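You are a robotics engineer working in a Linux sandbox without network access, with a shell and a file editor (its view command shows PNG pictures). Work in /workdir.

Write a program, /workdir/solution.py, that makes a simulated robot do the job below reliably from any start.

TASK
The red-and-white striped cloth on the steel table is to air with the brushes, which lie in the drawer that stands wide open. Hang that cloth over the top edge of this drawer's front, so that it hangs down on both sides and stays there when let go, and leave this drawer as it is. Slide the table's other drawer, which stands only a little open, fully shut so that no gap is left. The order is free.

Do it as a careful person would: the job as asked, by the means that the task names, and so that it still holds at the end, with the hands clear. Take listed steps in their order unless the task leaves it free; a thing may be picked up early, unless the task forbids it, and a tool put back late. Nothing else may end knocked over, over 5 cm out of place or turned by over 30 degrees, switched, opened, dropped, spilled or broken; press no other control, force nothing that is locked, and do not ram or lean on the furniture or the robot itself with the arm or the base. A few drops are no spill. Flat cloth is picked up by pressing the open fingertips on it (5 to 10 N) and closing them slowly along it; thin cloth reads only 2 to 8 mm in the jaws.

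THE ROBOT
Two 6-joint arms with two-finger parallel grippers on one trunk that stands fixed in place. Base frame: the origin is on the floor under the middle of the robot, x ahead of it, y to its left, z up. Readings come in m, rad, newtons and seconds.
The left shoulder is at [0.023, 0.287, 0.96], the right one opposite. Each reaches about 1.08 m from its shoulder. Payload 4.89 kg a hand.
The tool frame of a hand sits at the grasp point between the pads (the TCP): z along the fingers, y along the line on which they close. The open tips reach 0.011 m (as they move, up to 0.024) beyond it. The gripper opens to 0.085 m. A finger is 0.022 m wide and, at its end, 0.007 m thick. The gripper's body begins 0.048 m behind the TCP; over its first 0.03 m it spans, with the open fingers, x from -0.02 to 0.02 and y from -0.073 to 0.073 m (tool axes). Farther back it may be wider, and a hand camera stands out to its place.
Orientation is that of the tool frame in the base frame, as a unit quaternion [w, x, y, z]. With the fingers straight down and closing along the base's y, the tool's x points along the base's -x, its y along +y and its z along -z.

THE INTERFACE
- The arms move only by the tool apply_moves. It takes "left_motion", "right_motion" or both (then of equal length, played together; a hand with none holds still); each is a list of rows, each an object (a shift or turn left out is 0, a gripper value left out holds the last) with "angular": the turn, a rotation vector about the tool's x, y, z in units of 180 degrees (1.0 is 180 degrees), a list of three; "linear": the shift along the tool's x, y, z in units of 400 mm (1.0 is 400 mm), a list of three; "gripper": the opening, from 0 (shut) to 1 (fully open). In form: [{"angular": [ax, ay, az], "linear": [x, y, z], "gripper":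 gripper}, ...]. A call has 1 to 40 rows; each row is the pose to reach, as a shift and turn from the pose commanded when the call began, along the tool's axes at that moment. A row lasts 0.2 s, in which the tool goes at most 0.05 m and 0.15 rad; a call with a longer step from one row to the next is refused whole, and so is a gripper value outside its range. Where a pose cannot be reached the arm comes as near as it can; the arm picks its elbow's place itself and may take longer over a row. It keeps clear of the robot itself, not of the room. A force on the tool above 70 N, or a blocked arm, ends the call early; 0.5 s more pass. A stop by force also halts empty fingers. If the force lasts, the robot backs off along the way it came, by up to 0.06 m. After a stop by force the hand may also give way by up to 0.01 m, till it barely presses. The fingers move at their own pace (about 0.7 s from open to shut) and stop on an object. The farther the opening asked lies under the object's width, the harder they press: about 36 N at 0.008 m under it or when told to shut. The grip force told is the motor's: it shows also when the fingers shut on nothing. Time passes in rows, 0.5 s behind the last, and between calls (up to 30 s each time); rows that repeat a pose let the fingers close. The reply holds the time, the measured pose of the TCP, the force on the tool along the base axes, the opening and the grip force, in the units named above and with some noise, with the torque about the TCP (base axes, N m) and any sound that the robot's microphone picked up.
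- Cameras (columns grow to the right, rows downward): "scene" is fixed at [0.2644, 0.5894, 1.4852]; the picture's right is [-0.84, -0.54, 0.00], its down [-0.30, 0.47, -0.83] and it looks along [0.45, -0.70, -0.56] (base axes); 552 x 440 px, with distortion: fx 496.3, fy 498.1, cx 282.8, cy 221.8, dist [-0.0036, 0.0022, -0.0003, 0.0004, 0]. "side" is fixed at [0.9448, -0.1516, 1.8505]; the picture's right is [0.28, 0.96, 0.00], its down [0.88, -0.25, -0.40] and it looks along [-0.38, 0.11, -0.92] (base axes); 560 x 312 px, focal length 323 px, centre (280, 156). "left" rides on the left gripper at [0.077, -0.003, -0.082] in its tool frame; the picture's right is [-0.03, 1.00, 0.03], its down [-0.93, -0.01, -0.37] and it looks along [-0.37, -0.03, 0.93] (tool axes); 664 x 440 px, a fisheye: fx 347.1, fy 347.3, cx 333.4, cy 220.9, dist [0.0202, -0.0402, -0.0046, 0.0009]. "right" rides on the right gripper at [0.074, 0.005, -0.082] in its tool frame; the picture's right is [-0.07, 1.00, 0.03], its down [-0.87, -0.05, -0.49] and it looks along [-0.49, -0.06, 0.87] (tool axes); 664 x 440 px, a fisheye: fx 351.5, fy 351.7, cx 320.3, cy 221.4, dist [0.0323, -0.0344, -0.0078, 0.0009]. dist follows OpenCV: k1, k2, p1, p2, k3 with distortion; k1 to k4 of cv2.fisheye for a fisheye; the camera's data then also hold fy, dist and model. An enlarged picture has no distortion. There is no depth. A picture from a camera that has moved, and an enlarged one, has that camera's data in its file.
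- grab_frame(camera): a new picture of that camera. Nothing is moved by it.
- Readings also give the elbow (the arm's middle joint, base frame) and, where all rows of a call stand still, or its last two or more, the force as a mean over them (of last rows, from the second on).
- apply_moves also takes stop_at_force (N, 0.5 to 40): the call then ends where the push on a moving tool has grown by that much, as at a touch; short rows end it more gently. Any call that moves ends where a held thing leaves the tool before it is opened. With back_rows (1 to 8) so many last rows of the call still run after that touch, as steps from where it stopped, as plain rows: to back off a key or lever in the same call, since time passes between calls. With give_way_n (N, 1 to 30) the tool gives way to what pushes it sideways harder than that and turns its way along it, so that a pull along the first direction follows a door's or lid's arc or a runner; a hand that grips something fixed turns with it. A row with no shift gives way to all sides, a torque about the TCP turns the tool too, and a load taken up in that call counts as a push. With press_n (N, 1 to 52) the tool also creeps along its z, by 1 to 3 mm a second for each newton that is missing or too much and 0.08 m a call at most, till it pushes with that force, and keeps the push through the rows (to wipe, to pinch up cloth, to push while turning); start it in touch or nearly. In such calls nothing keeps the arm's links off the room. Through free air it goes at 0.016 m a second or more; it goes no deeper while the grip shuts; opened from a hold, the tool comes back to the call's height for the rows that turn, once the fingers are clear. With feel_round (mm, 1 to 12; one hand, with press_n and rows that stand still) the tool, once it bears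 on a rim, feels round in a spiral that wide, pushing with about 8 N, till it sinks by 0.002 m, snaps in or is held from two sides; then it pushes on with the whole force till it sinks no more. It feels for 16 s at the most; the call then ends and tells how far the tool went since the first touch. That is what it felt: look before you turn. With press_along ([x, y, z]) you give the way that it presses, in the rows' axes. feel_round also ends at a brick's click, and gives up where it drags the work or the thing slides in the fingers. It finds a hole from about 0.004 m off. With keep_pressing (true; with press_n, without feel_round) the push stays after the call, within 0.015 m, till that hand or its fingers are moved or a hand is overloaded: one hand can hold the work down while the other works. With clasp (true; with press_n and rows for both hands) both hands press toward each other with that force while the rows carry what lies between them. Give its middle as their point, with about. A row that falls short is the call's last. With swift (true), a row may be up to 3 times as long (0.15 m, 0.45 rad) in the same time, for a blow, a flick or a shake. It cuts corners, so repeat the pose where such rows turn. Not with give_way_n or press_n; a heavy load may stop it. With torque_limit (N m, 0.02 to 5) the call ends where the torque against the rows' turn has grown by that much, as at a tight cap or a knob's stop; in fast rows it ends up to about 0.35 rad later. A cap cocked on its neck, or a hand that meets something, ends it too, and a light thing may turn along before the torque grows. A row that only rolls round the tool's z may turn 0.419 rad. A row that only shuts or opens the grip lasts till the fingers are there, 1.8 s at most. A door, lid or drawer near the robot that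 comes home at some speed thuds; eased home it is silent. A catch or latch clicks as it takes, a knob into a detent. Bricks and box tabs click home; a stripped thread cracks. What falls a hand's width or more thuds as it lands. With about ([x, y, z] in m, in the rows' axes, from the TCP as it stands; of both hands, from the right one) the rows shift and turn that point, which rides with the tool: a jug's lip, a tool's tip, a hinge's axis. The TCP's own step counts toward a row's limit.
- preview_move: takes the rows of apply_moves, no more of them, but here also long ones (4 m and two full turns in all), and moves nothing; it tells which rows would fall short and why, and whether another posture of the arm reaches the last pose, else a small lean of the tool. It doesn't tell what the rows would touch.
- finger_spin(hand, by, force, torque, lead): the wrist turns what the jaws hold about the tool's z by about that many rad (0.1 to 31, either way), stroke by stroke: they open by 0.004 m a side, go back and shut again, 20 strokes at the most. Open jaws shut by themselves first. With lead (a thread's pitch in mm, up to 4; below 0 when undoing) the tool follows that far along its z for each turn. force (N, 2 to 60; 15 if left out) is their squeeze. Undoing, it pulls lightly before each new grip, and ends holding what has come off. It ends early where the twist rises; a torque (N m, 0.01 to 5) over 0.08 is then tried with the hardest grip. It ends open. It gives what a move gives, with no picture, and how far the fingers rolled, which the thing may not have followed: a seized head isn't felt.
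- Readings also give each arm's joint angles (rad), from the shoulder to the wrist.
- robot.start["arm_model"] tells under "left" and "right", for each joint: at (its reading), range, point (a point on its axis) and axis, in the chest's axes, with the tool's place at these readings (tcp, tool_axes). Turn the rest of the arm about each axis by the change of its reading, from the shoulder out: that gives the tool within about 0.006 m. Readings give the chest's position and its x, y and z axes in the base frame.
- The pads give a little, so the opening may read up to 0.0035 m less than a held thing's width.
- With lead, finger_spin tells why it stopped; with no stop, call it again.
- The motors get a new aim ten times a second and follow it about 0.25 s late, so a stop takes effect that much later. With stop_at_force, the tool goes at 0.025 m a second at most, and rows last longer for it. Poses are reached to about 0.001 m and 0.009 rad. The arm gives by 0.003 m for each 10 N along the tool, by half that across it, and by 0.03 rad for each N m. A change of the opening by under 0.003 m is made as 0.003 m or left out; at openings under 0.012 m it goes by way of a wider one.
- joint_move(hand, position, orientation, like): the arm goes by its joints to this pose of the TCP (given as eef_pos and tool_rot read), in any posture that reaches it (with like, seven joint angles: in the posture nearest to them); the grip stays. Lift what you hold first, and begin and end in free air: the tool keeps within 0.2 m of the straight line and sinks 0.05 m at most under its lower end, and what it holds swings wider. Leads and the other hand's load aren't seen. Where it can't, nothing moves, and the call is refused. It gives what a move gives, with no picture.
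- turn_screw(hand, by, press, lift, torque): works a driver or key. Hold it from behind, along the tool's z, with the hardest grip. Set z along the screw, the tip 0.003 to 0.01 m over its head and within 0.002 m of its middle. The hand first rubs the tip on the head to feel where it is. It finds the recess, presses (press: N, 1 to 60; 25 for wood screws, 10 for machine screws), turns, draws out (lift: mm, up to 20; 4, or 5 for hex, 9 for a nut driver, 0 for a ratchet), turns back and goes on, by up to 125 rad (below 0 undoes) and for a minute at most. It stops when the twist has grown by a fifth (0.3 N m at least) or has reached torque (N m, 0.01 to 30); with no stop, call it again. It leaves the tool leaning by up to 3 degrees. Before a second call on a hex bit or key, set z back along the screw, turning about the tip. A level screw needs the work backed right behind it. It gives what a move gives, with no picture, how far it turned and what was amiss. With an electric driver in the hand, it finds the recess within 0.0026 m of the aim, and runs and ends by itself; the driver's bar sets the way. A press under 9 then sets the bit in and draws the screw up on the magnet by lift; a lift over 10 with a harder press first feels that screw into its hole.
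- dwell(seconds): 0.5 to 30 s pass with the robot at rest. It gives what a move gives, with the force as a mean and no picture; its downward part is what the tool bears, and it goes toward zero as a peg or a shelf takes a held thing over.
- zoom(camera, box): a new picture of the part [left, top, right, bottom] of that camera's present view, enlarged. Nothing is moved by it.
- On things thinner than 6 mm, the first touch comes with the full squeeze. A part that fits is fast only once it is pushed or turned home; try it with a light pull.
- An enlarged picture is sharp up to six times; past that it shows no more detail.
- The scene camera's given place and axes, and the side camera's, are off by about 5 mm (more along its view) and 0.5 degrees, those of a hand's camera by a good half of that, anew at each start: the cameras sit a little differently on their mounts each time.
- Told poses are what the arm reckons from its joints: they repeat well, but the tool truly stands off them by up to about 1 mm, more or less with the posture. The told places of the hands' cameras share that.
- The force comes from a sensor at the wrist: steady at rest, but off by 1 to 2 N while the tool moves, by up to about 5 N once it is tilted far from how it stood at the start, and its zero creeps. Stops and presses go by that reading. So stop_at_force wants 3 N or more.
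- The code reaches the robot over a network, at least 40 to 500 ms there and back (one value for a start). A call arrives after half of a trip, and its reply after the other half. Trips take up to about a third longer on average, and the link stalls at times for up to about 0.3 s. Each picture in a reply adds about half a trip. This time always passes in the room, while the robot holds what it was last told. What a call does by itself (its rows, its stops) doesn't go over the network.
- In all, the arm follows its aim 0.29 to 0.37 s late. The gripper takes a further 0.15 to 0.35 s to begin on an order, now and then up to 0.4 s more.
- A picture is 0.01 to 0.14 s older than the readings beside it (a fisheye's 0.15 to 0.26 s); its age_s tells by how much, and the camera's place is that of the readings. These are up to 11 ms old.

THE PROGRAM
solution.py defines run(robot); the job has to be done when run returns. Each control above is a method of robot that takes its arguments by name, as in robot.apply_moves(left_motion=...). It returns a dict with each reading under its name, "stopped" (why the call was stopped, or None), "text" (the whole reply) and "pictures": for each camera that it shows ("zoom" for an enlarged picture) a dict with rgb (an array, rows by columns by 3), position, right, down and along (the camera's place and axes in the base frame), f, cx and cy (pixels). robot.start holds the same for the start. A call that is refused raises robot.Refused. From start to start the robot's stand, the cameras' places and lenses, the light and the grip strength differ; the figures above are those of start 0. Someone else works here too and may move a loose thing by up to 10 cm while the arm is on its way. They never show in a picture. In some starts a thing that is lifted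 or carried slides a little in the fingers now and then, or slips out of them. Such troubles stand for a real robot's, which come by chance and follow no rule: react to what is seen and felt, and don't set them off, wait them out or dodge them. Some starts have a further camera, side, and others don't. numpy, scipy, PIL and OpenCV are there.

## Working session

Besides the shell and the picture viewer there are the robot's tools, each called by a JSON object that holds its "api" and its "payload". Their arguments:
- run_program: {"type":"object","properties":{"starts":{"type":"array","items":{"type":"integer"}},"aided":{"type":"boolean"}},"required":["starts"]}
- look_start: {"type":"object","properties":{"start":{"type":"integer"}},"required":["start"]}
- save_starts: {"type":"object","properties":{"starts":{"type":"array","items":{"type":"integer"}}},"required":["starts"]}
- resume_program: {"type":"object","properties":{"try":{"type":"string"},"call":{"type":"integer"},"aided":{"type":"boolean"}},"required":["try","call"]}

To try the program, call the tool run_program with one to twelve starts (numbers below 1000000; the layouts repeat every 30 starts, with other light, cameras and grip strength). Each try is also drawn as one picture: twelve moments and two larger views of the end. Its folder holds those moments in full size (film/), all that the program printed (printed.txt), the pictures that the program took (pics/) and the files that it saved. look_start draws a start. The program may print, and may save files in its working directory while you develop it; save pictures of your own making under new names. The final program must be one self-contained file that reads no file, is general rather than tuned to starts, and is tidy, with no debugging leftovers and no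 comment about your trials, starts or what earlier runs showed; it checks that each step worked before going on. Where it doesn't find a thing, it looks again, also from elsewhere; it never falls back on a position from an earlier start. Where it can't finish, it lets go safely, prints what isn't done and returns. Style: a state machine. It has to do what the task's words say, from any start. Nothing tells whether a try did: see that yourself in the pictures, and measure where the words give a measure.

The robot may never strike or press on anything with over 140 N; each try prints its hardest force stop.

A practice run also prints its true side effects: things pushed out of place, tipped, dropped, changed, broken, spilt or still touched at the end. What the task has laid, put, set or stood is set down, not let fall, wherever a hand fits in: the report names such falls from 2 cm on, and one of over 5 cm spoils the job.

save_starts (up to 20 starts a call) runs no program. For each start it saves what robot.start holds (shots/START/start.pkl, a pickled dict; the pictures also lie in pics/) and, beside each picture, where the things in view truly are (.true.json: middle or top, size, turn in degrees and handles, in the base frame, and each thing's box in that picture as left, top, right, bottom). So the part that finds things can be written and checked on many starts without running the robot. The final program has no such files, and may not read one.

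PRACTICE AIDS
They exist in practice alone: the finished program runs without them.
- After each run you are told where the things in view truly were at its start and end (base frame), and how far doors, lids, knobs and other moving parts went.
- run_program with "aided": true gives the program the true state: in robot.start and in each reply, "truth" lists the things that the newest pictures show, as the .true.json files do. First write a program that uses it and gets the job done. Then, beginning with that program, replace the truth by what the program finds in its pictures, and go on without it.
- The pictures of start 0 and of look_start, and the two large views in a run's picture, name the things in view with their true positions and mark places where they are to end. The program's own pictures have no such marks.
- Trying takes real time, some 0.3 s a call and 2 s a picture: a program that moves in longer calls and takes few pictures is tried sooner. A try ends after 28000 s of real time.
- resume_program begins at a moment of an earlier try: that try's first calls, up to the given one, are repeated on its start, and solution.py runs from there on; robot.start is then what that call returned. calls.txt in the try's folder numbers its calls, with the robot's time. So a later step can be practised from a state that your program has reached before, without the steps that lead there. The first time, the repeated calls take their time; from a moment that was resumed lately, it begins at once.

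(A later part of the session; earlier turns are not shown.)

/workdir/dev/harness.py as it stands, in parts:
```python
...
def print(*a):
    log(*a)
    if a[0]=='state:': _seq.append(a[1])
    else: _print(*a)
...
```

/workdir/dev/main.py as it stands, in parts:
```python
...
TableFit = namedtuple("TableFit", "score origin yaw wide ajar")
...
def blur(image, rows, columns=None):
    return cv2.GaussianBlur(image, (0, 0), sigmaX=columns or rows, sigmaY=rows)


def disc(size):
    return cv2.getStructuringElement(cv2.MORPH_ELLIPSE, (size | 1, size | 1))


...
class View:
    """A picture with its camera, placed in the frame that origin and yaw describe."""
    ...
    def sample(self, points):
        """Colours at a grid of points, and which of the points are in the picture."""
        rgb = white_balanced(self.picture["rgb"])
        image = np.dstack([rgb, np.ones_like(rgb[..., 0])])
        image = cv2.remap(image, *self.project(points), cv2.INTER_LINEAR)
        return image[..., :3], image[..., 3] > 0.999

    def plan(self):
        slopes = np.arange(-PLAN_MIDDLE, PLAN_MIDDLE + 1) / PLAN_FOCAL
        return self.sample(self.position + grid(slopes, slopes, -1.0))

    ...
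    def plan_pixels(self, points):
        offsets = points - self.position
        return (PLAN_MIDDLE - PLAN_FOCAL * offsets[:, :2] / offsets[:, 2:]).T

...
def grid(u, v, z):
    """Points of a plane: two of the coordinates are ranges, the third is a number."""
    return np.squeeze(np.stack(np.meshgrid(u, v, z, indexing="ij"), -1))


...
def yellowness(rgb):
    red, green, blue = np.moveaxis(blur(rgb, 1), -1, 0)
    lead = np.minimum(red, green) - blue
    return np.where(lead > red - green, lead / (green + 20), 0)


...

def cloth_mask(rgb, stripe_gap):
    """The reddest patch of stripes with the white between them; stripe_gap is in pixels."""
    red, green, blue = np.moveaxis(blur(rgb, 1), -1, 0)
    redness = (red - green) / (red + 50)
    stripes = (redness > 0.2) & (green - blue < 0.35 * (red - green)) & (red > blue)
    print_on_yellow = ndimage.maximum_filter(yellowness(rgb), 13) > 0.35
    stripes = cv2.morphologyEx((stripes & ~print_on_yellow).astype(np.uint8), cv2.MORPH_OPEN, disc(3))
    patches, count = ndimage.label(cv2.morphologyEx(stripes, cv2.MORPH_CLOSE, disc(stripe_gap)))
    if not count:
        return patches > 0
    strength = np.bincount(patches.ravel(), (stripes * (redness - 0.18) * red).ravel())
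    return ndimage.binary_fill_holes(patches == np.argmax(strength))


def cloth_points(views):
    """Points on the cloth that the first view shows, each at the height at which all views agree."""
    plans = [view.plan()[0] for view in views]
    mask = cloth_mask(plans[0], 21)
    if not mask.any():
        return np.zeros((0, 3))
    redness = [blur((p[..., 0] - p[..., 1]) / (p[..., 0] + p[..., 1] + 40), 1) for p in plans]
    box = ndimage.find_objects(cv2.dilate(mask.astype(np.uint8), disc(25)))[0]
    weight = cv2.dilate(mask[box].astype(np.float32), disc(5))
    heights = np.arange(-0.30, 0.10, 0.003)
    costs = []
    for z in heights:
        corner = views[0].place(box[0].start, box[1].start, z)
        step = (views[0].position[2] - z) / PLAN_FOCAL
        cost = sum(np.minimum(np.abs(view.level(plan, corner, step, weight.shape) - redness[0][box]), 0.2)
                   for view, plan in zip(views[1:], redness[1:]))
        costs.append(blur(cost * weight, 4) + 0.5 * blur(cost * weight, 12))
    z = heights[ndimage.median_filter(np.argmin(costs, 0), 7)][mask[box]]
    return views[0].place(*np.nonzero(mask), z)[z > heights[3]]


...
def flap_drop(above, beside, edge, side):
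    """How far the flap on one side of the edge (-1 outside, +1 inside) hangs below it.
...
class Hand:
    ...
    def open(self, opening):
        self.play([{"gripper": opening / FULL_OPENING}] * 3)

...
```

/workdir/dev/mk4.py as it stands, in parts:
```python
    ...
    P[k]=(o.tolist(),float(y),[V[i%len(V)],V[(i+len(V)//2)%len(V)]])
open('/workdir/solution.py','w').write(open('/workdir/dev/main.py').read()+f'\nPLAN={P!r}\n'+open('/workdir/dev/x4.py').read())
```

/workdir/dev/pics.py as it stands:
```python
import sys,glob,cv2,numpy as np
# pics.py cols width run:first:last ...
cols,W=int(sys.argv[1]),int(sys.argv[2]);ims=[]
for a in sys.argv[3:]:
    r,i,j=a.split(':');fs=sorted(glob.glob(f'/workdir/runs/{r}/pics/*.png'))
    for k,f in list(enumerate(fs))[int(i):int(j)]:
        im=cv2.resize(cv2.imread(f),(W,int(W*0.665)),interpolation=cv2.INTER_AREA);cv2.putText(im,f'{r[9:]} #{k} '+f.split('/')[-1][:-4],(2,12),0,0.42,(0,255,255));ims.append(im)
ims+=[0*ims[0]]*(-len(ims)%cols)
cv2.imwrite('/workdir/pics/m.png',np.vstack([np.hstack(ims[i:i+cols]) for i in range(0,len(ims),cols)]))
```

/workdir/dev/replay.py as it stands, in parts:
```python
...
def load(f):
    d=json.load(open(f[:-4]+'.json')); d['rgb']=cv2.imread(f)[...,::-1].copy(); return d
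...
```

View /workdir/pics/m.png

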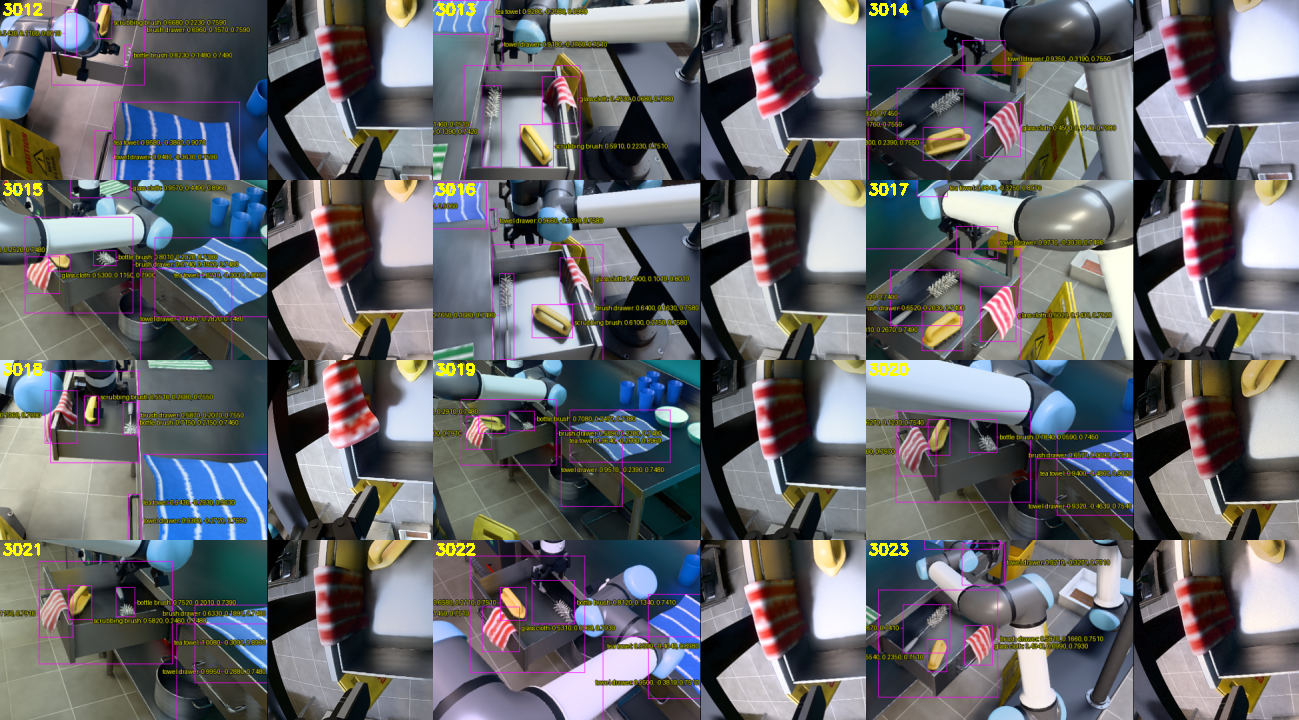

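```bash
cd /workdir && python dev/pics.py 5 300 032_start3018:14:31 032_start3015:13:21
```

```text
(no output)
```

View /workdir/pics/m.png

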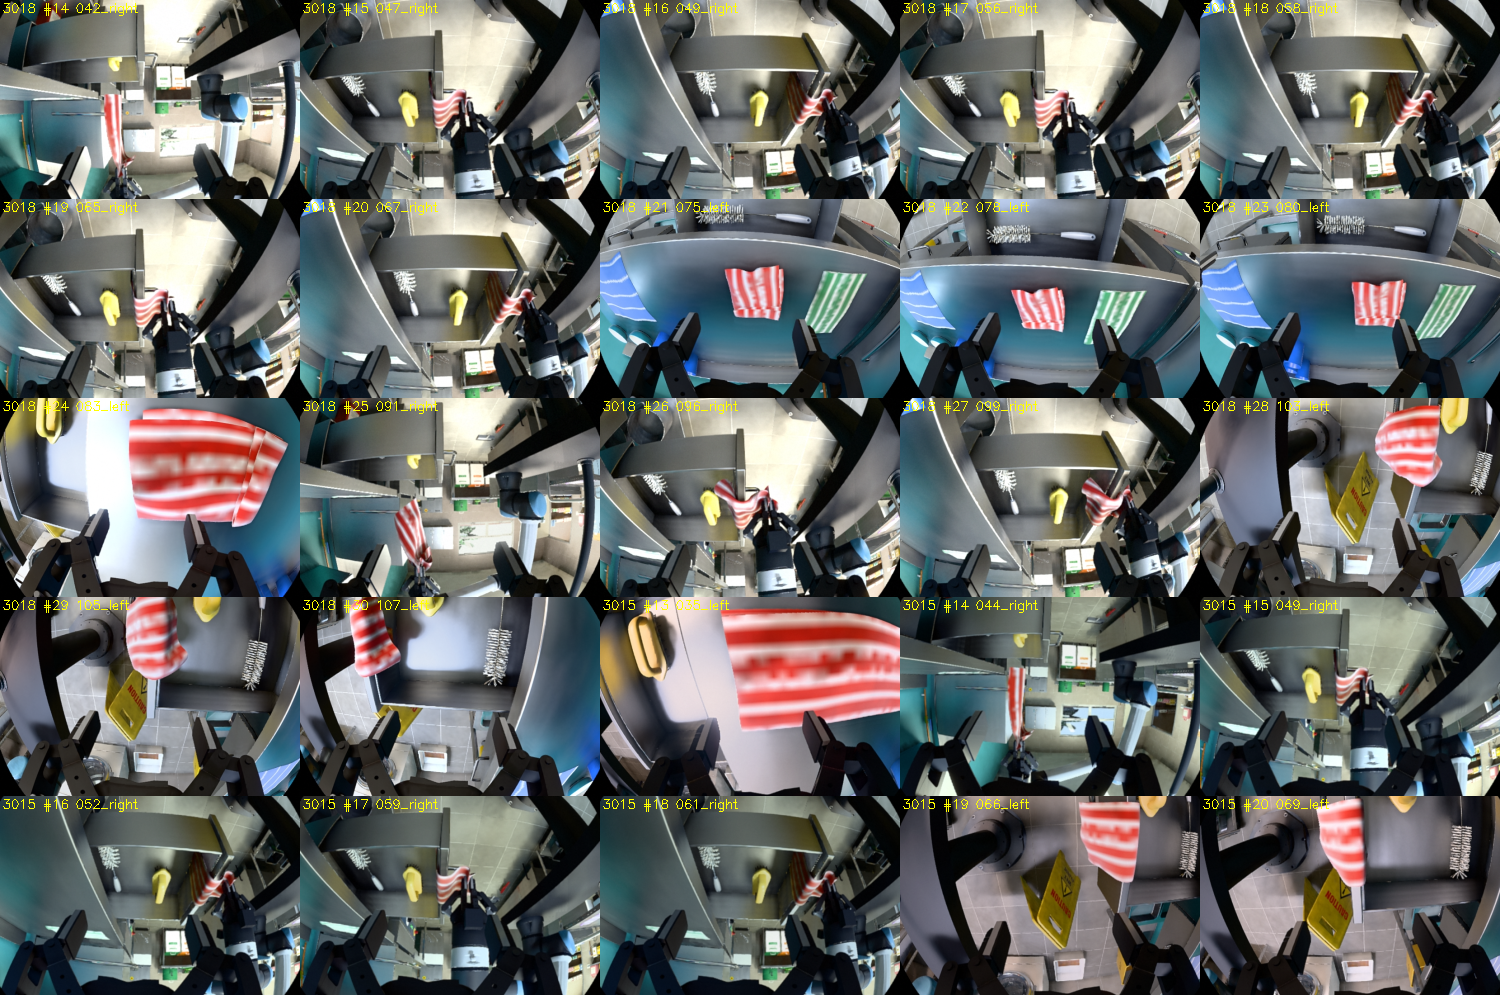

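```bash
cd /workdir && cat dev/cache.py dev/replay.py; cat dev/t6.py; ls dev/cache | wc -l
```

```text
import sys,glob,pickle,os,numpy as np
sys.path.insert(0,'/workdir/dev')
import main as M
from replay import load
for r in sys.argv[1:]:
    out='/workdir/dev/cache/'+os.path.basename(r)+'.pkl'
    if os.path.exists(out): continue
    fs=sorted(glob.glob(r+'/pics/*.png'));n=8 if int(os.path.basename(r)[:3])<22 else 10
    P=[load(f) for f in fs[:n+3]]
    T=M.refine_table([p for p in P[:n] if p.get('model')=='fisheye'],M.search_table(P[:n]))
    c=M.thin_out(M.cloth_points([M.View(p,T.origin,T.yaw) for p in P[n:]]),0.003)
    pickle.dump((tuple(T),c,fs,n),open(out,'wb'))
import sys,glob,json,numpy as np,cv2
from multiprocessing import Pool
sys.path.insert(0,'/workdir/dev')
import main as M
def load(f):
    d=json.load(open(f[:-4]+'.json')); d['rgb']=cv2.imread(f)[...,::-1].copy(); return d
def pics(r):
    fs=sorted(glob.glob(r+'/pics/*.png'))
    s=[load(f) for f in fs if '/000_' in f]; rest=[f for f in fs if '/000_' not in f]
    return s,[load(f) for f in rest[:4]],rest[4:]
def one(r):
    s,sv,rest=pics(r)
    a=M.search_table(s[:3]+sv); fe=[p for p in s if p.get('model')=='fisheye']
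    b=M.refine_table(sv+fe,a)
    return f"{r[5:]:18s} rough {a.score:.2f} {np.round(a.origin,3)} {np.degrees(a.yaw):.1f} {a.wide:.3f} {a.ajar:.3f} | fine {b.score:.2f} {np.round(b.origin,3)} {np.degrees(b.yaw):.1f} {b.wide:.3f} {b.ajar:.3f}"
if __name__=='__main__':
    for r in sys.argv[1:]: print(one(r),flush=True)
    import resource; print('peak MB',resource.getrusage(resource.RUSAGE_SELF).ru_maxrss/1024)
import sys,glob,pickle,numpy as np
sys.path.insert(0,'/workdir/dev')
import main as M
from replay import load
out=[]
for f in sorted(glob.glob('/workdir/dev/cache/*.pkl')):
    T,c,fs,n=pickle.load(open(f,'rb'));T=M.TableFit(*T)
    R=[x for x in fs[n:] if 'right' in x][1::2]
    eu=0.029-T.wide
    for x in R:
        v=M.View(load(x),T.origin,T.yaw);P=v.place(*np.nonzero(M.cloth_mask(v.plan()[0],21)),M.FRONT_TOP_Z)
        ins=P[P[:,0]>eu]
        out.append('%s:%d/%.3f'%(f.split('start')[-1][:-4],len(P)//100,np.percentile(abs(ins[:,1]),98) if len(ins) else 0))
print(' '.join(out))
48
```

```bash
cd /workdir && time python dev/cache.py runs/031_* runs/032_* && cat > dev/t9.py <<'EOF'
import sys,glob,pickle,numpy as np,cv2,importlib
sys.path.insert(0,'/workdir/dev')
M=importlib.import_module(sys.argv[1])
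from replay import load
ims=[];res=[]
for f in sorted(glob.glob('/workdir/dev/cache/*.pkl')):
    T,c,fs,n=pickle.load(open(f,'rb'));T=M.TableFit(*T)
    name=f.split('start')[-1][:-4]
    R=[]
    for x in fs[n:]:
        if 'right' in x: R.append(x)
        elif R: break
    edge=np.array([0.029-T.wide,-0.085,M.FRONT_TOP_Z])
    for a,b in zip(R[1::2],R[2::2]):
        A,B=(M.View(load(x),T.origin,T.yaw) for x in (a,b))
        d=M.flap_drop(A,B,edge,1)
        res.append('%s:%d'%(name,d*1000))
        if d<0.075 or name in sys.argv[2:]:
            for V in (A,B):
                rgb=V.plan()[0];m=M.cloth_mask(rgb,21)
                r,cc=V.plan_pixels(edge[None]);r,cc=int(r[0]),int(cc[0])
                im=np.clip(rgb,0,255).astype(np.uint8)[...,::-1].copy()
                cv2.drawContours(im,cv2.findContours(m.astype(np.uint8),0,1)[0],-1,(0,255,0),1)
                im=im[r-120:r+120,max(cc-220,0):max(cc-220,0)+360].copy();cv2.putText(im,'%s %d n=%d'%(name,d*1000,m.sum()),(2,12),0,0.45,(0,255,255));ims.append(im)
print(' '.join(res))
ims+=[0*ims[0]]*(-len(ims)%4)
cv2.imwrite('/workdir/pics/m.png',np.vstack([np.hstack(ims[i:i+4]) for i in range(0,len(ims),4)]))
EOF
python dev/t9.py main 3000 3001
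```

```text
100:105 101:74 102:92 103:85 104:97 105:94 106:106 107:70 108:84 109:84 110:68 111:99 112:108 113:49 114:82 115:83 116:84 117:77 118:21 118:73 119:91 120:91 121:0 121:81 122:111 123:77 125:86 2000:85 2001:65 2002:105 2003:98 2004:91 2005:104 2006:86 2007:106 2008:100 2009:109 2010:77 2011:89 2012:108 2013:77 2014:80 2015:81 2016:82 2017:83 2018:44 2019:93 2020:79 2021:67 2022:113 3000:116 3001:98 3002:58 3003:105 3004:110 3005:104 3006:110 3007:85 3008:118 3009:126 3010:106 3011:85 3012:122 3013:71 3014:111 3015:24 3015:88 3016:105 3017:111 3018:19 3018:23 3018:18 3019:99 3020:61 3021:108 3022:106 3023:115
real	3m29.743s
user	3m26.309s
sys	0m20.782s
Traceback (most recent call last):
  File "/workdir/dev/t9.py", line 27, in <module>
    cv2.imwrite('/workdir/pics/m.png',np.vstack([np.hstack(ims[i:i+4]) for i in range(0,len(ims),4)]))
                                      ~~~~~~~~~^^^^^^^^^^^^^^^^^^^^^^^^^^^^^^^^^^^^^^^^^^^^^^^^^^^^^^
ValueError: all the input array dimensions except for the concatenation axis must match exactly, but along dimension 1, the array at index 0 has size 1345 and the array at index 1 has size 1323
```

View /workdir/pics/m.png

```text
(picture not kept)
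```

```bash
cd /workdir && sed -i 's/im=im\[r-120:r+120,max(cc-220,0):max(cc-220,0)+360\].copy()/im=cv2.getRectSubPix(im,(260,200),(cc,r))/; s/%4)/%6)/; s/ims\[i:i+4\]/ims[i:i+6]/; s/len(ims),4)/len(ims),6)/' dev/t9.py && python dev/t9.py main 3000 3001 >/dev/null
```

```text
(no output)
```

View /workdir/pics/m.png

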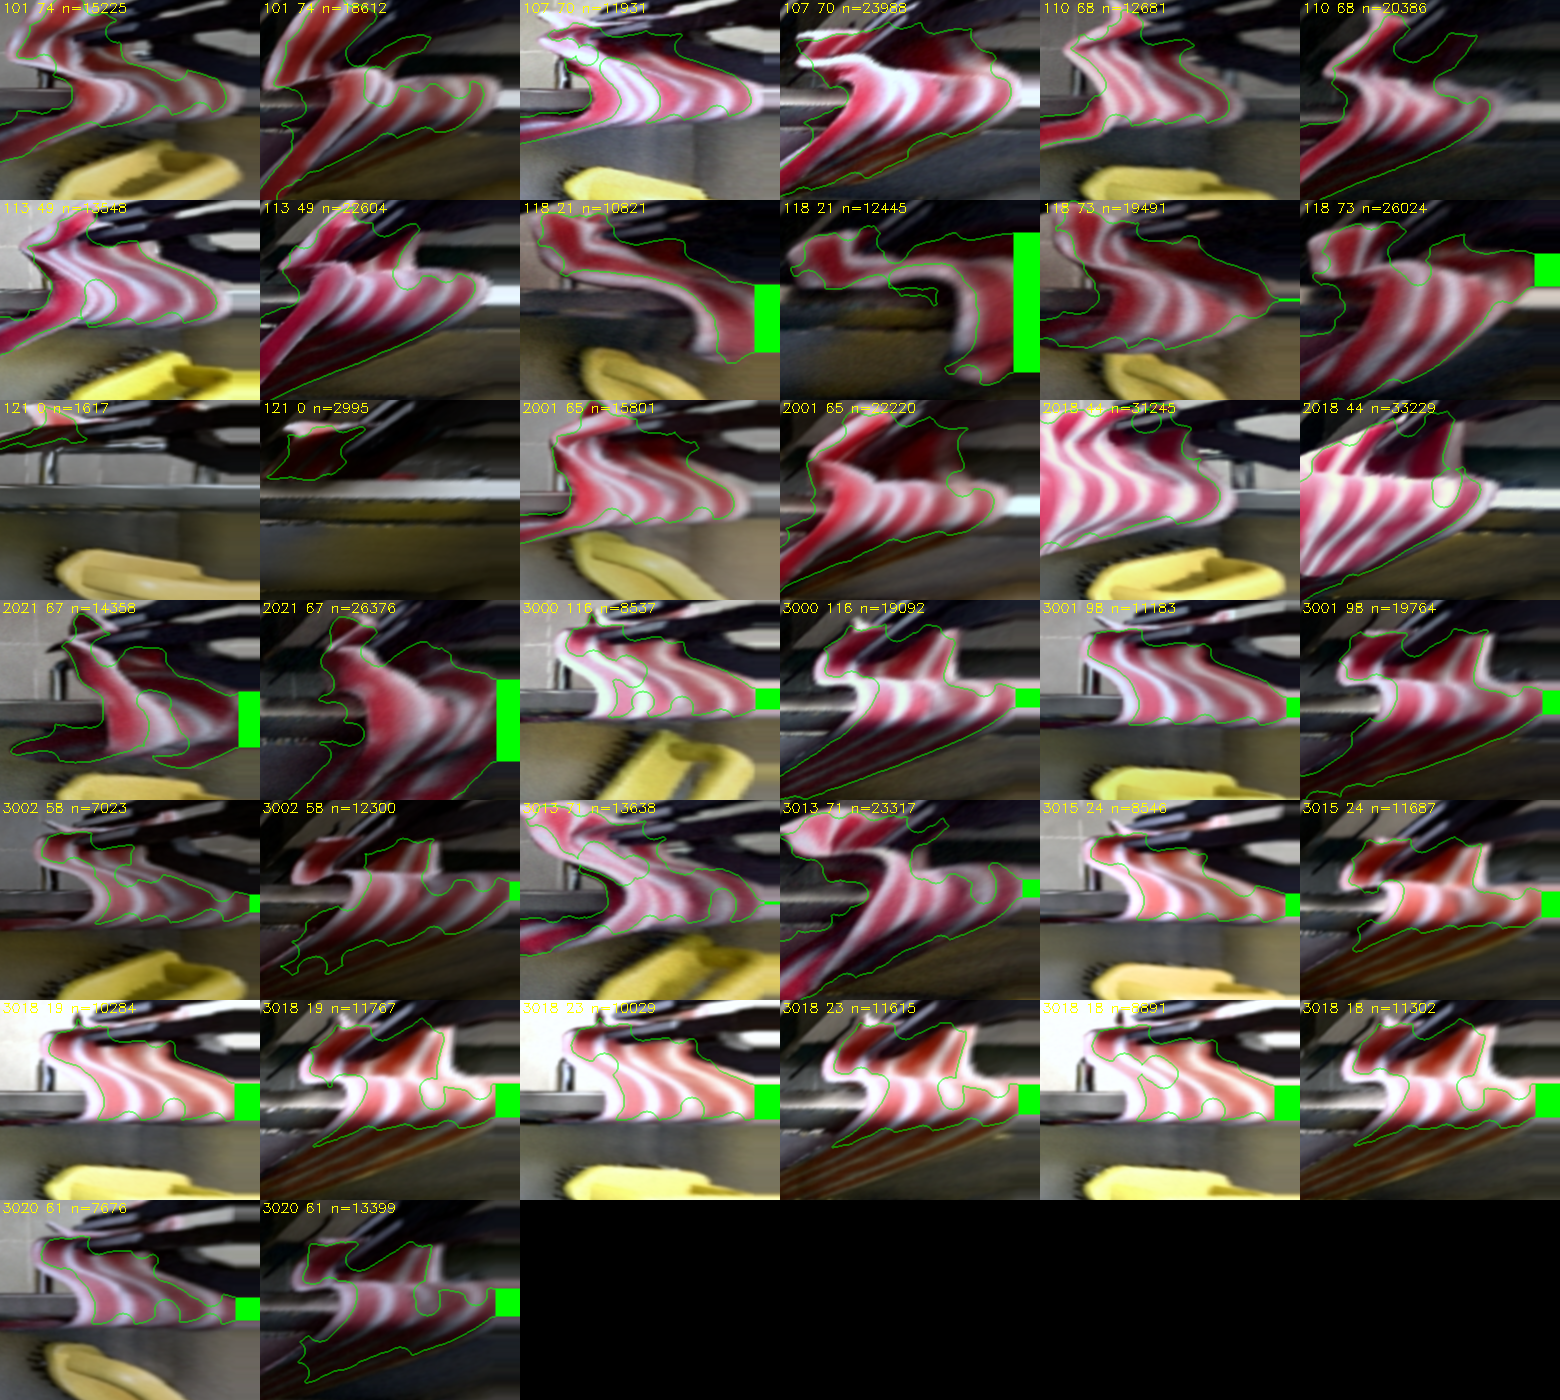

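```bash
cd /workdir && cat > dev/t10.py <<'EOF'
import sys,glob,pickle,numpy as np,cv2
sys.path.insert(0,'/workdir/dev')
import main as M
from replay import load
ims=[]
for name in sys.argv[1:]:
    f=glob.glob(f'/workdir/dev/cache/*start{name}.pkl')[0]
    T,c,fs,n=pickle.load(open(f,'rb'));T=M.TableFit(*T)
    R=[x for x in fs[n:] if 'right' in x]
    edge=np.array([0.029-T.wide,-0.085,M.FRONT_TOP_Z])
    V=M.View(load(R[2]),T.origin,T.yaw)
    rgb=V.plan()[0]
    r,cc=V.plan_pixels(edge[None]);r,cc=int(r[0]),int(cc[0])
    rgb=M.blur(rgb,1)[r-80:r+220,620:1000]
    red,green,blue=np.moveaxis(rgb,-1,0)
    a=(red-green)/(red+50); b=(green-blue)/np.maximum(red-green,1); c=(red-green)/(red+10)
    cm=lambda x:cv2.applyColorMap(np.clip(x*255,0,255).astype(np.uint8),cv2.COLORMAP_JET)
    im=(np.clip(rgb/255,0,1)**0.6*255).astype(np.uint8)[...,::-1].copy();cv2.putText(im,name,(2,12),0,0.45,(0,255,255))
    ims.append(np.hstack([im,cm(a/0.4),cm(c/0.6),cm(b/2)]))
    print(name,V.position-edge)
cv2.imwrite('/workdir/pics/m.png',np.vstack(ims))
EOF
python dev/t10.py 3015 3018 3002 118 121
```

```text
3015 [ 0.16509698 -0.31100737  0.2003    ]
3018 [ 0.16839106 -0.31330839  0.1987    ]
3002 [ 0.17144219 -0.30807412  0.2024    ]
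118 [ 0.16593375 -0.31376794  0.198     ]
121 [ 0.16264841 -0.3166952   0.1987    ]
```

View /workdir/pics/m.png

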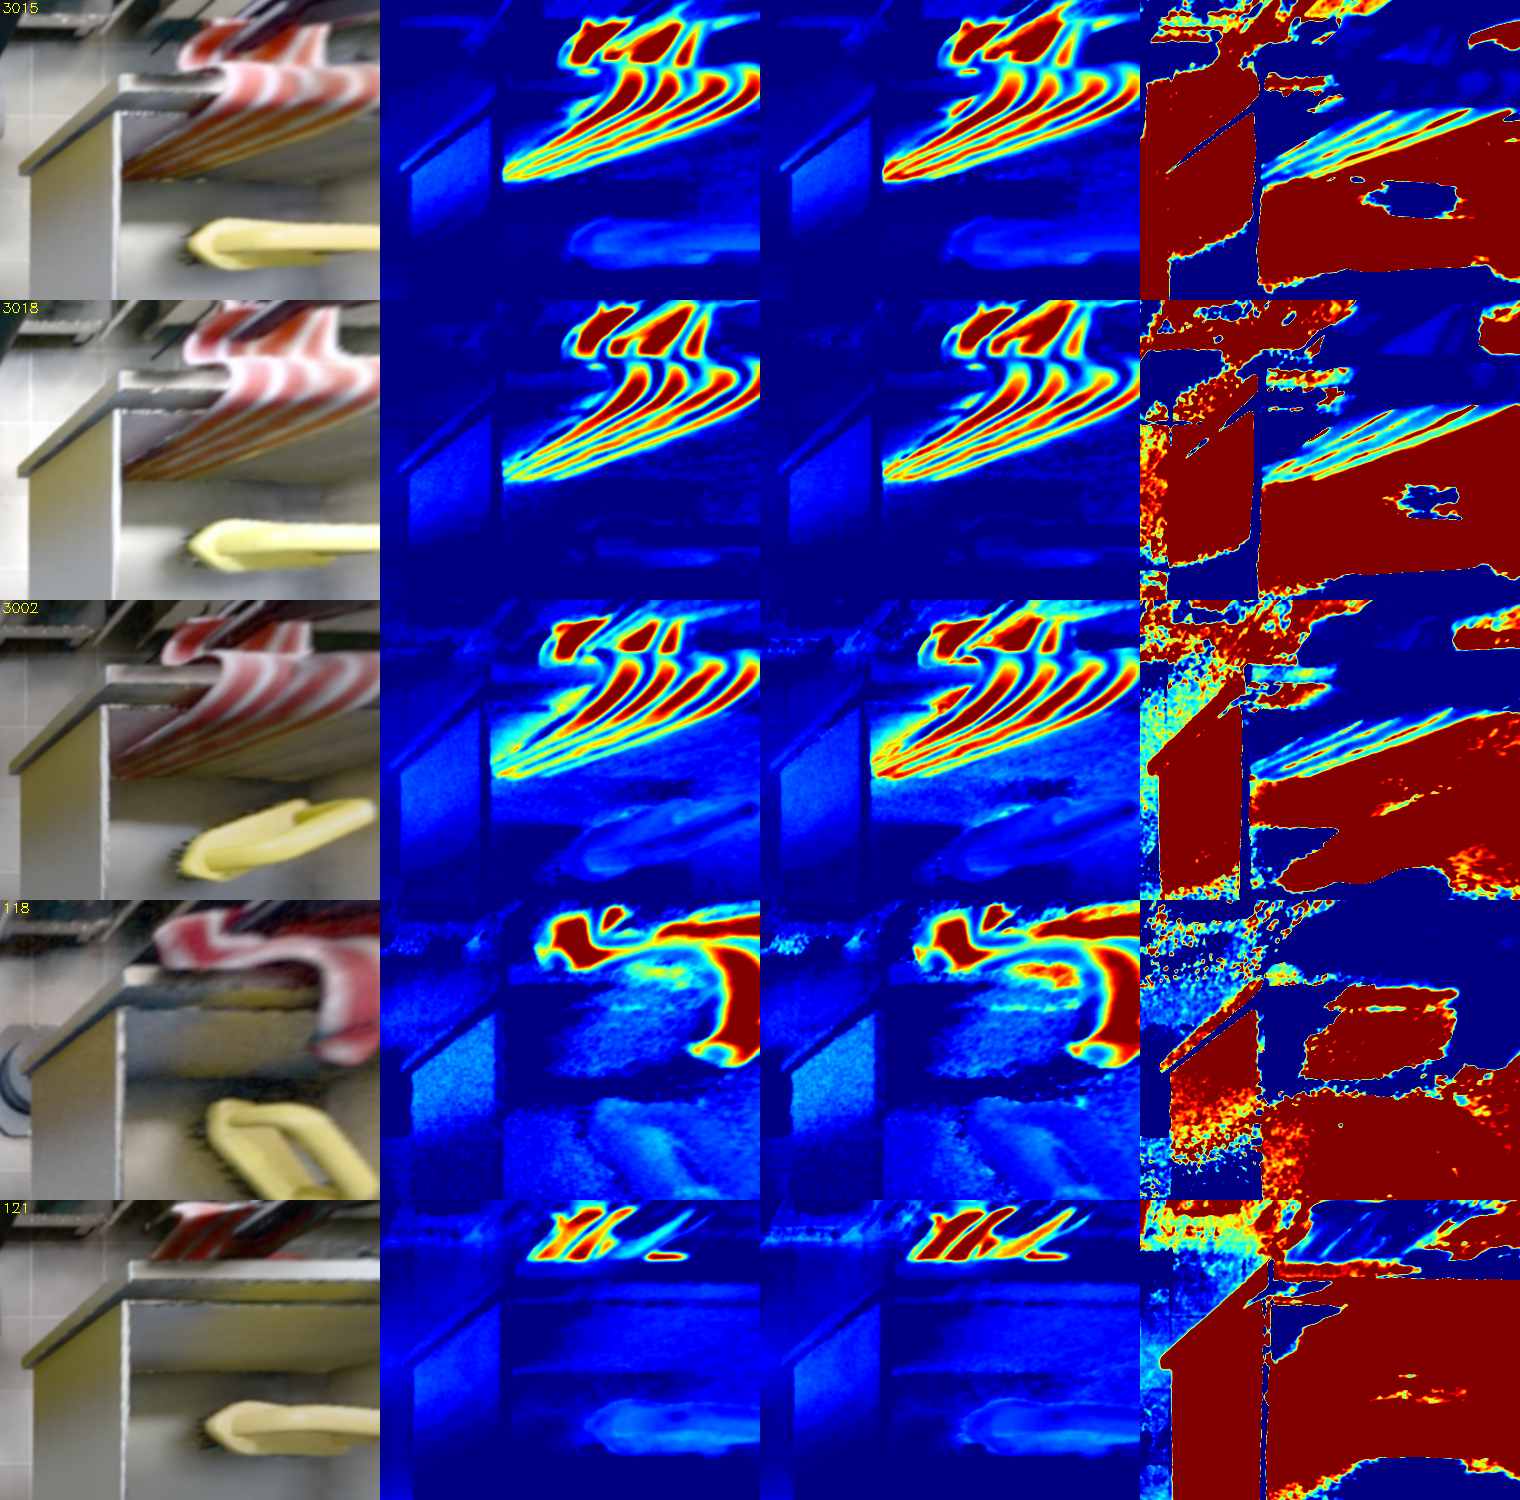

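```bash
cd /workdir && python - <<'EOF'
s=open('dev/main.py').read()
old=s[s.index('    stripes = (redness > 0.2) & (green - blue < 0.35'):s.index('    patches, count = ndimage.label(')]
new='''    print_on_yellow = ndimage.maximum_filter(yellowness(rgb), 13) > 0.35
    reddish = (redness > 0.2) & (green - blue < red - green) & (red > blue)
    pure_red = reddish & (green - blue < 0.35 * (red - green)) & ~print_on_yellow
    reddish, pure_red = (cv2.morphologyEx(m.astype(np.uint8), cv2.MORPH_OPEN, disc(3)) for m in (reddish, pure_red))
    stripes = ndimage.binary_propagation(pure_red, mask=reddish).astype(np.uint8)  # in shade they turn brown
'''
open('dev/main.py','w').write(s.replace(old,new))
EOF
python dev/t9.py main 3015 3018
```

```text
100:110 101:72 102:107 103:85 104:97 105:96 106:108 107:68 108:81 109:84 110:68 111:101 112:112 113:49 114:81 115:83 116:96 117:78 118:21 118:70 119:95 120:91 121:0 121:81 122:111 123:77 125:84 2000:79 2001:63 2002:107 2003:98 2004:91 2005:101 2006:85 2007:106 2008:98 2009:109 2010:76 2011:89 2012:108 2013:77 2014:78 2015:81 2016:80 2017:97 2018:47 2019:91 2020:79 2021:67 2022:115 3000:118 3001:104 3002:103 3003:105 3004:108 3005:104 3006:110 3007:87 3008:118 3009:128 3010:115 3011:84 3012:122 3013:71 3014:111 3015:106 3015:108 3016:110 3017:113 3018:107 3018:111 3018:107 3019:107 3020:61 3021:108 3022:108 3023:115
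```

View /workdir/pics/m.png

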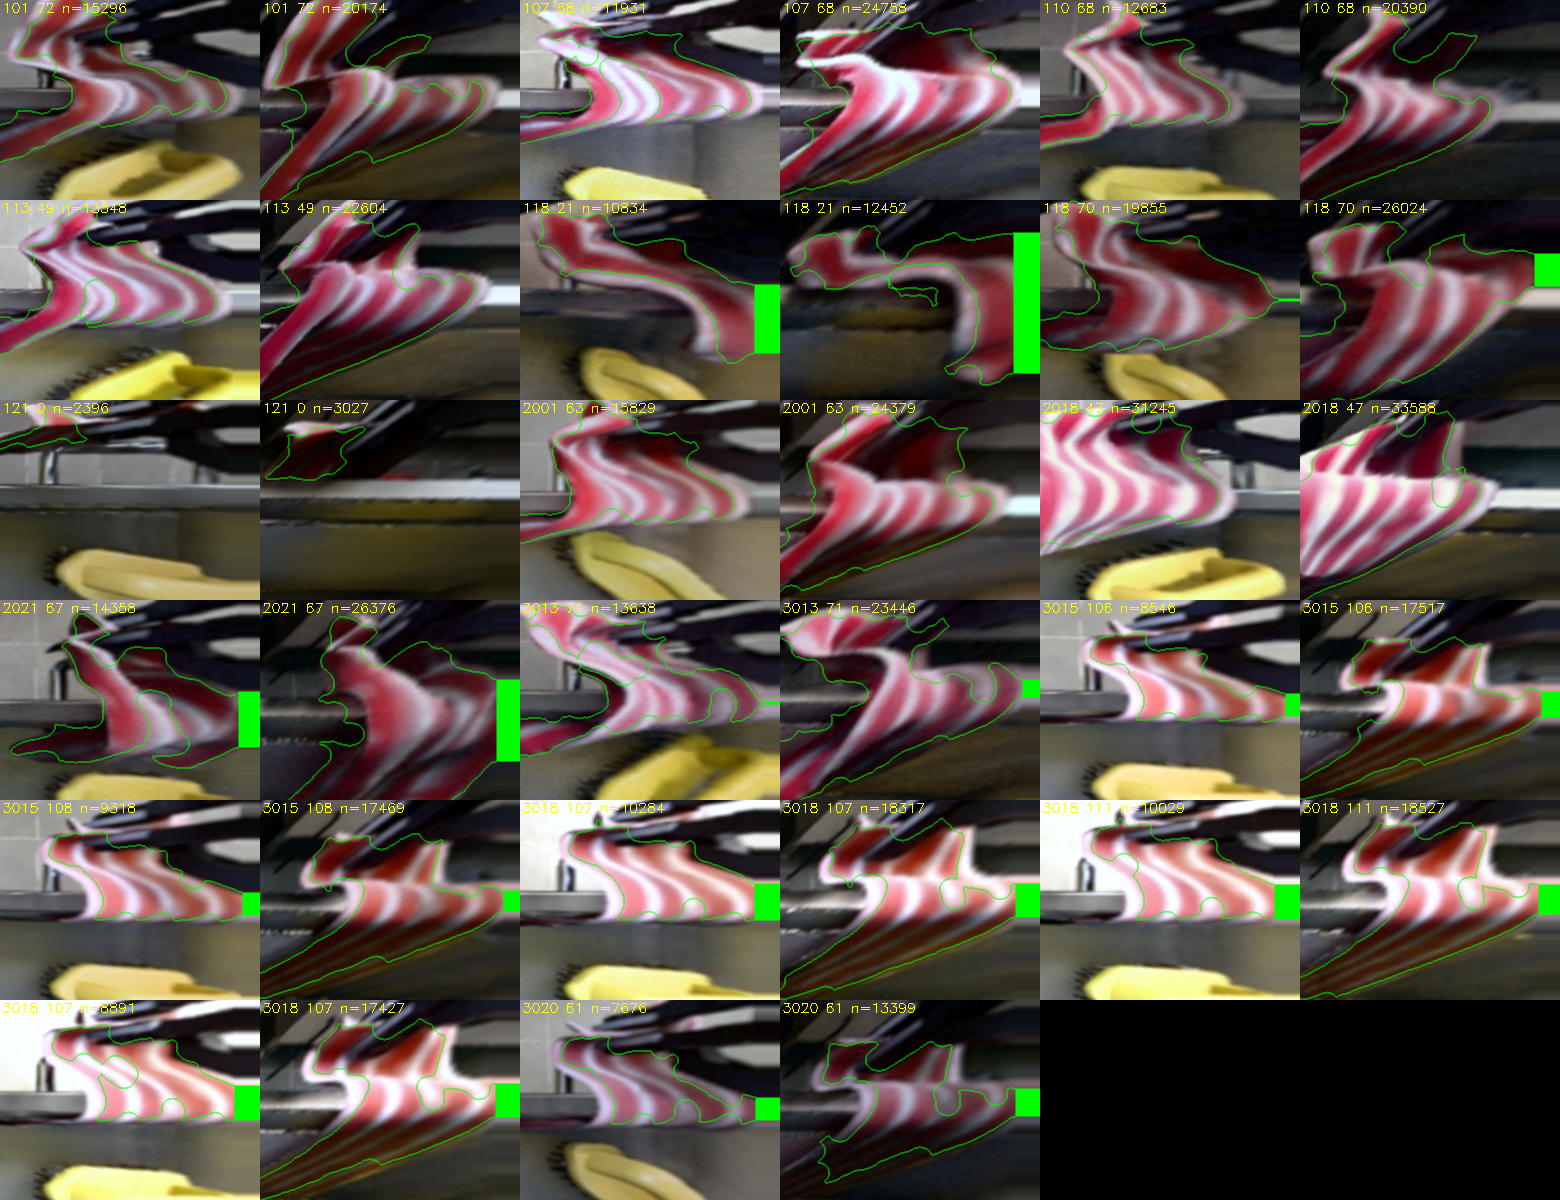

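```bash
cd /workdir && python - <<'EOF'
s=open('dev/main.py').read()
old=s[s.index('def cloth_mask('):s.index('def cloth_points(')]
new='''def cloth_mask(rgb, stripe_gap):
    """The reddest patch of stripes with the white between them; stripe_gap is in pixels.

    A stripe is followed from where it is plainly red into the shade, where it turns dark or brown.
    """
    red, green, blue = np.moveaxis(blur(rgb, 1), -1, 0)
    redness = (red - green) / (red + 50)
    print_on_yellow = ndimage.maximum_filter(yellowness(rgb), 13) > 0.35
    reddish = (red - green > 0.2 * (red + 30)) & (green - blue < red - green) & (red > blue)
    plain = reddish & (redness > 0.2) & (green - blue < 0.35 * (red - green)) & ~print_on_yellow
    stripes = ndimage.binary_propagation(ndimage.binary_opening(plain), mask=ndimage.binary_opening(reddish))
    patches, count = ndimage.label(cv2.morphologyEx(stripes.astype(np.uint8), cv2.MORPH_CLOSE, disc(stripe_gap)))
    if not count:
        return patches > 0
    strength = np.bincount(patches.ravel(), ((stripes & plain) * (redness - 0.18) * red).ravel())
    return ndimage.binary_fill_holes(patches == np.argmax(strength))


'''
open('dev/main.py','w').write(s.replace(old,new))
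EOF
python dev/t9.py main 3020; cat > dev/t11.py <<'EOF'
import sys,glob,pickle,numpy as np,cv2
sys.path.insert(0,'/workdir/dev')
import main as M, main_v5 as O
from replay import load
rows=[];hang=[]
for f in sorted(glob.glob('/workdir/dev/cache/*.pkl')):
    T,c,fs,n=pickle.load(open(f,'rb'));T=M.TableFit(*T)
    name=f.split('start')[-1][:-4]
    edge=np.array([0.029-T.wide,-0.085,M.FRONT_TOP_Z])
    firstright=[x for x in fs[n:] if 'right' in x][0]
    for x in [fs[n],fs[n+3],firstright]+fs[-3:]:
        V=M.View(load(x),T.origin,T.yaw)
        if x==firstright:
            drops=np.arange(0,0.36,0.002)
            rgb=V.sample(edge+[0.07,0,0.28]+M.grid(np.arange(-0.14,0.14,0.002),0,-drops))[0];g=15
        else: rgb=V.plan()[0];g=21
        a,b=O.cloth_mask(rgb,g),M.cloth_mask(rgb,g)
        if not a.any(): print('empty',x);continue
        far=cv2.distanceTransform((~a).astype(np.uint8),cv2.DIST_L2,3)[b].max()
        im=np.clip(rgb,0,255).astype(np.uint8)[...,::-1].copy()
        cv2.drawContours(im,cv2.findContours(b.astype(np.uint8),0,1)[0],-1,(0,255,0),1)
        cv2.drawContours(im,cv2.findContours(a.astype(np.uint8),0,1)[0],-1,(255,255,0),1)
        r,cc=np.nonzero(b);s=max(np.ptp(r),np.ptp(cc))+30
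        im=cv2.resize(cv2.getRectSubPix(im,(int(s),int(s)),((cc.min()+cc.max())/2,(r.min()+r.max())/2)),(240,240),interpolation=cv2.INTER_AREA)
        cv2.putText(im,'%s %s %d'%(name,x.split('/')[-1][:-4],far),(2,12),0,0.45,(0,255,255))
        rows.append((far,im))
    o,ab,i=(M.View(load(x),T.origin,T.yaw) for x in fs[-3:])
    hang.append('%s:%d/%d'%(name,1000*M.flap_drop(ab,o,edge,-1),1000*M.flap_drop(ab,i,edge,1)))
print(' '.join(hang))
rows.sort(key=lambda r:-r[0]);print(np.percentile([r[0] for r in rows],[50,90,95,100]))
ims=[r[1] for r in rows[:24]]
cv2.imwrite('/workdir/pics/m.png',np.vstack([np.hstack(ims[i:i+6]) for i in range(0,len(ims),6)]))
EOF
time python dev/t11.py
```

```text
100:112 101:69 102:102 103:88 104:97 105:94 106:108 107:70 108:82 109:86 110:70 111:107 112:103 113:50 114:80 115:75 116:103 117:76 118:21 118:70 119:95 120:97 121:0 121:56 122:116 123:78 125:84 2000:79 2001:66 2002:107 2003:73 2004:101 2005:104 2006:86 2007:106 2008:102 2009:109 2010:76 2011:91 2012:110 2013:77 2014:78 2015:79 2016:80 2017:95 2018:48 2019:91 2020:81 2021:70 2022:120 3000:118 3001:106 3002:88 3003:108 3004:110 3005:109 3006:114 3007:117 3008:120 3009:128 3010:117 3011:84 3012:122 3013:71 3014:111 3015:106 3015:108 3016:116 3017:111 3018:107 3018:111 3018:107 3019:110 3020:101 3021:118 3022:112 3023:115
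100:77/105 101:83/77 102:77/97 103:89/95 104:54/112 105:121/93 106:82/119 107:101/91 108:89/95 109:85/88 110:82/83 111:89/113 112:86/128 113:64/82 114:113/81 115:99/95 116:81/123 117:69/77 118:86/67 119:50/94 120:52/83 121:126/74 122:70/133 123:46/97 125:77/85 2000:104/112 2001:87/79 2002:76/141 2003:58/107 2004:82/121 2005:78/110 2006:90/86 2007:90/94 2008:83/119 2009:77/115 2010:78/94 2011:91/93 2012:78/107 2013:80/102 2014:60/73 2015:89/80 2016:66/112 2017:99/100 2018:0/0 2019:66/87 2020:80/92 2021:93/88 2022:74/115 3000:88/112 3001:86/128 3002:81/143 3003:52/121 3004:79/109 3005:80/120 3006:79/117 3007:79/119 3008:82/124 3009:91/129 3010:83/124 3011:87/107 3012:85/121 3013:48/80 3014:81/116 3015:84/116 3016:81/102 3017:80/116 3018:107/45 3019:77/112 3020:80/114 3021:81/117 3022:96/120 3023:60/121
[  5.73000002  23.86093998  41.14716015 267.40026855]
real	2m18.971s
user	2m15.791s
sys	0m5.826s
```

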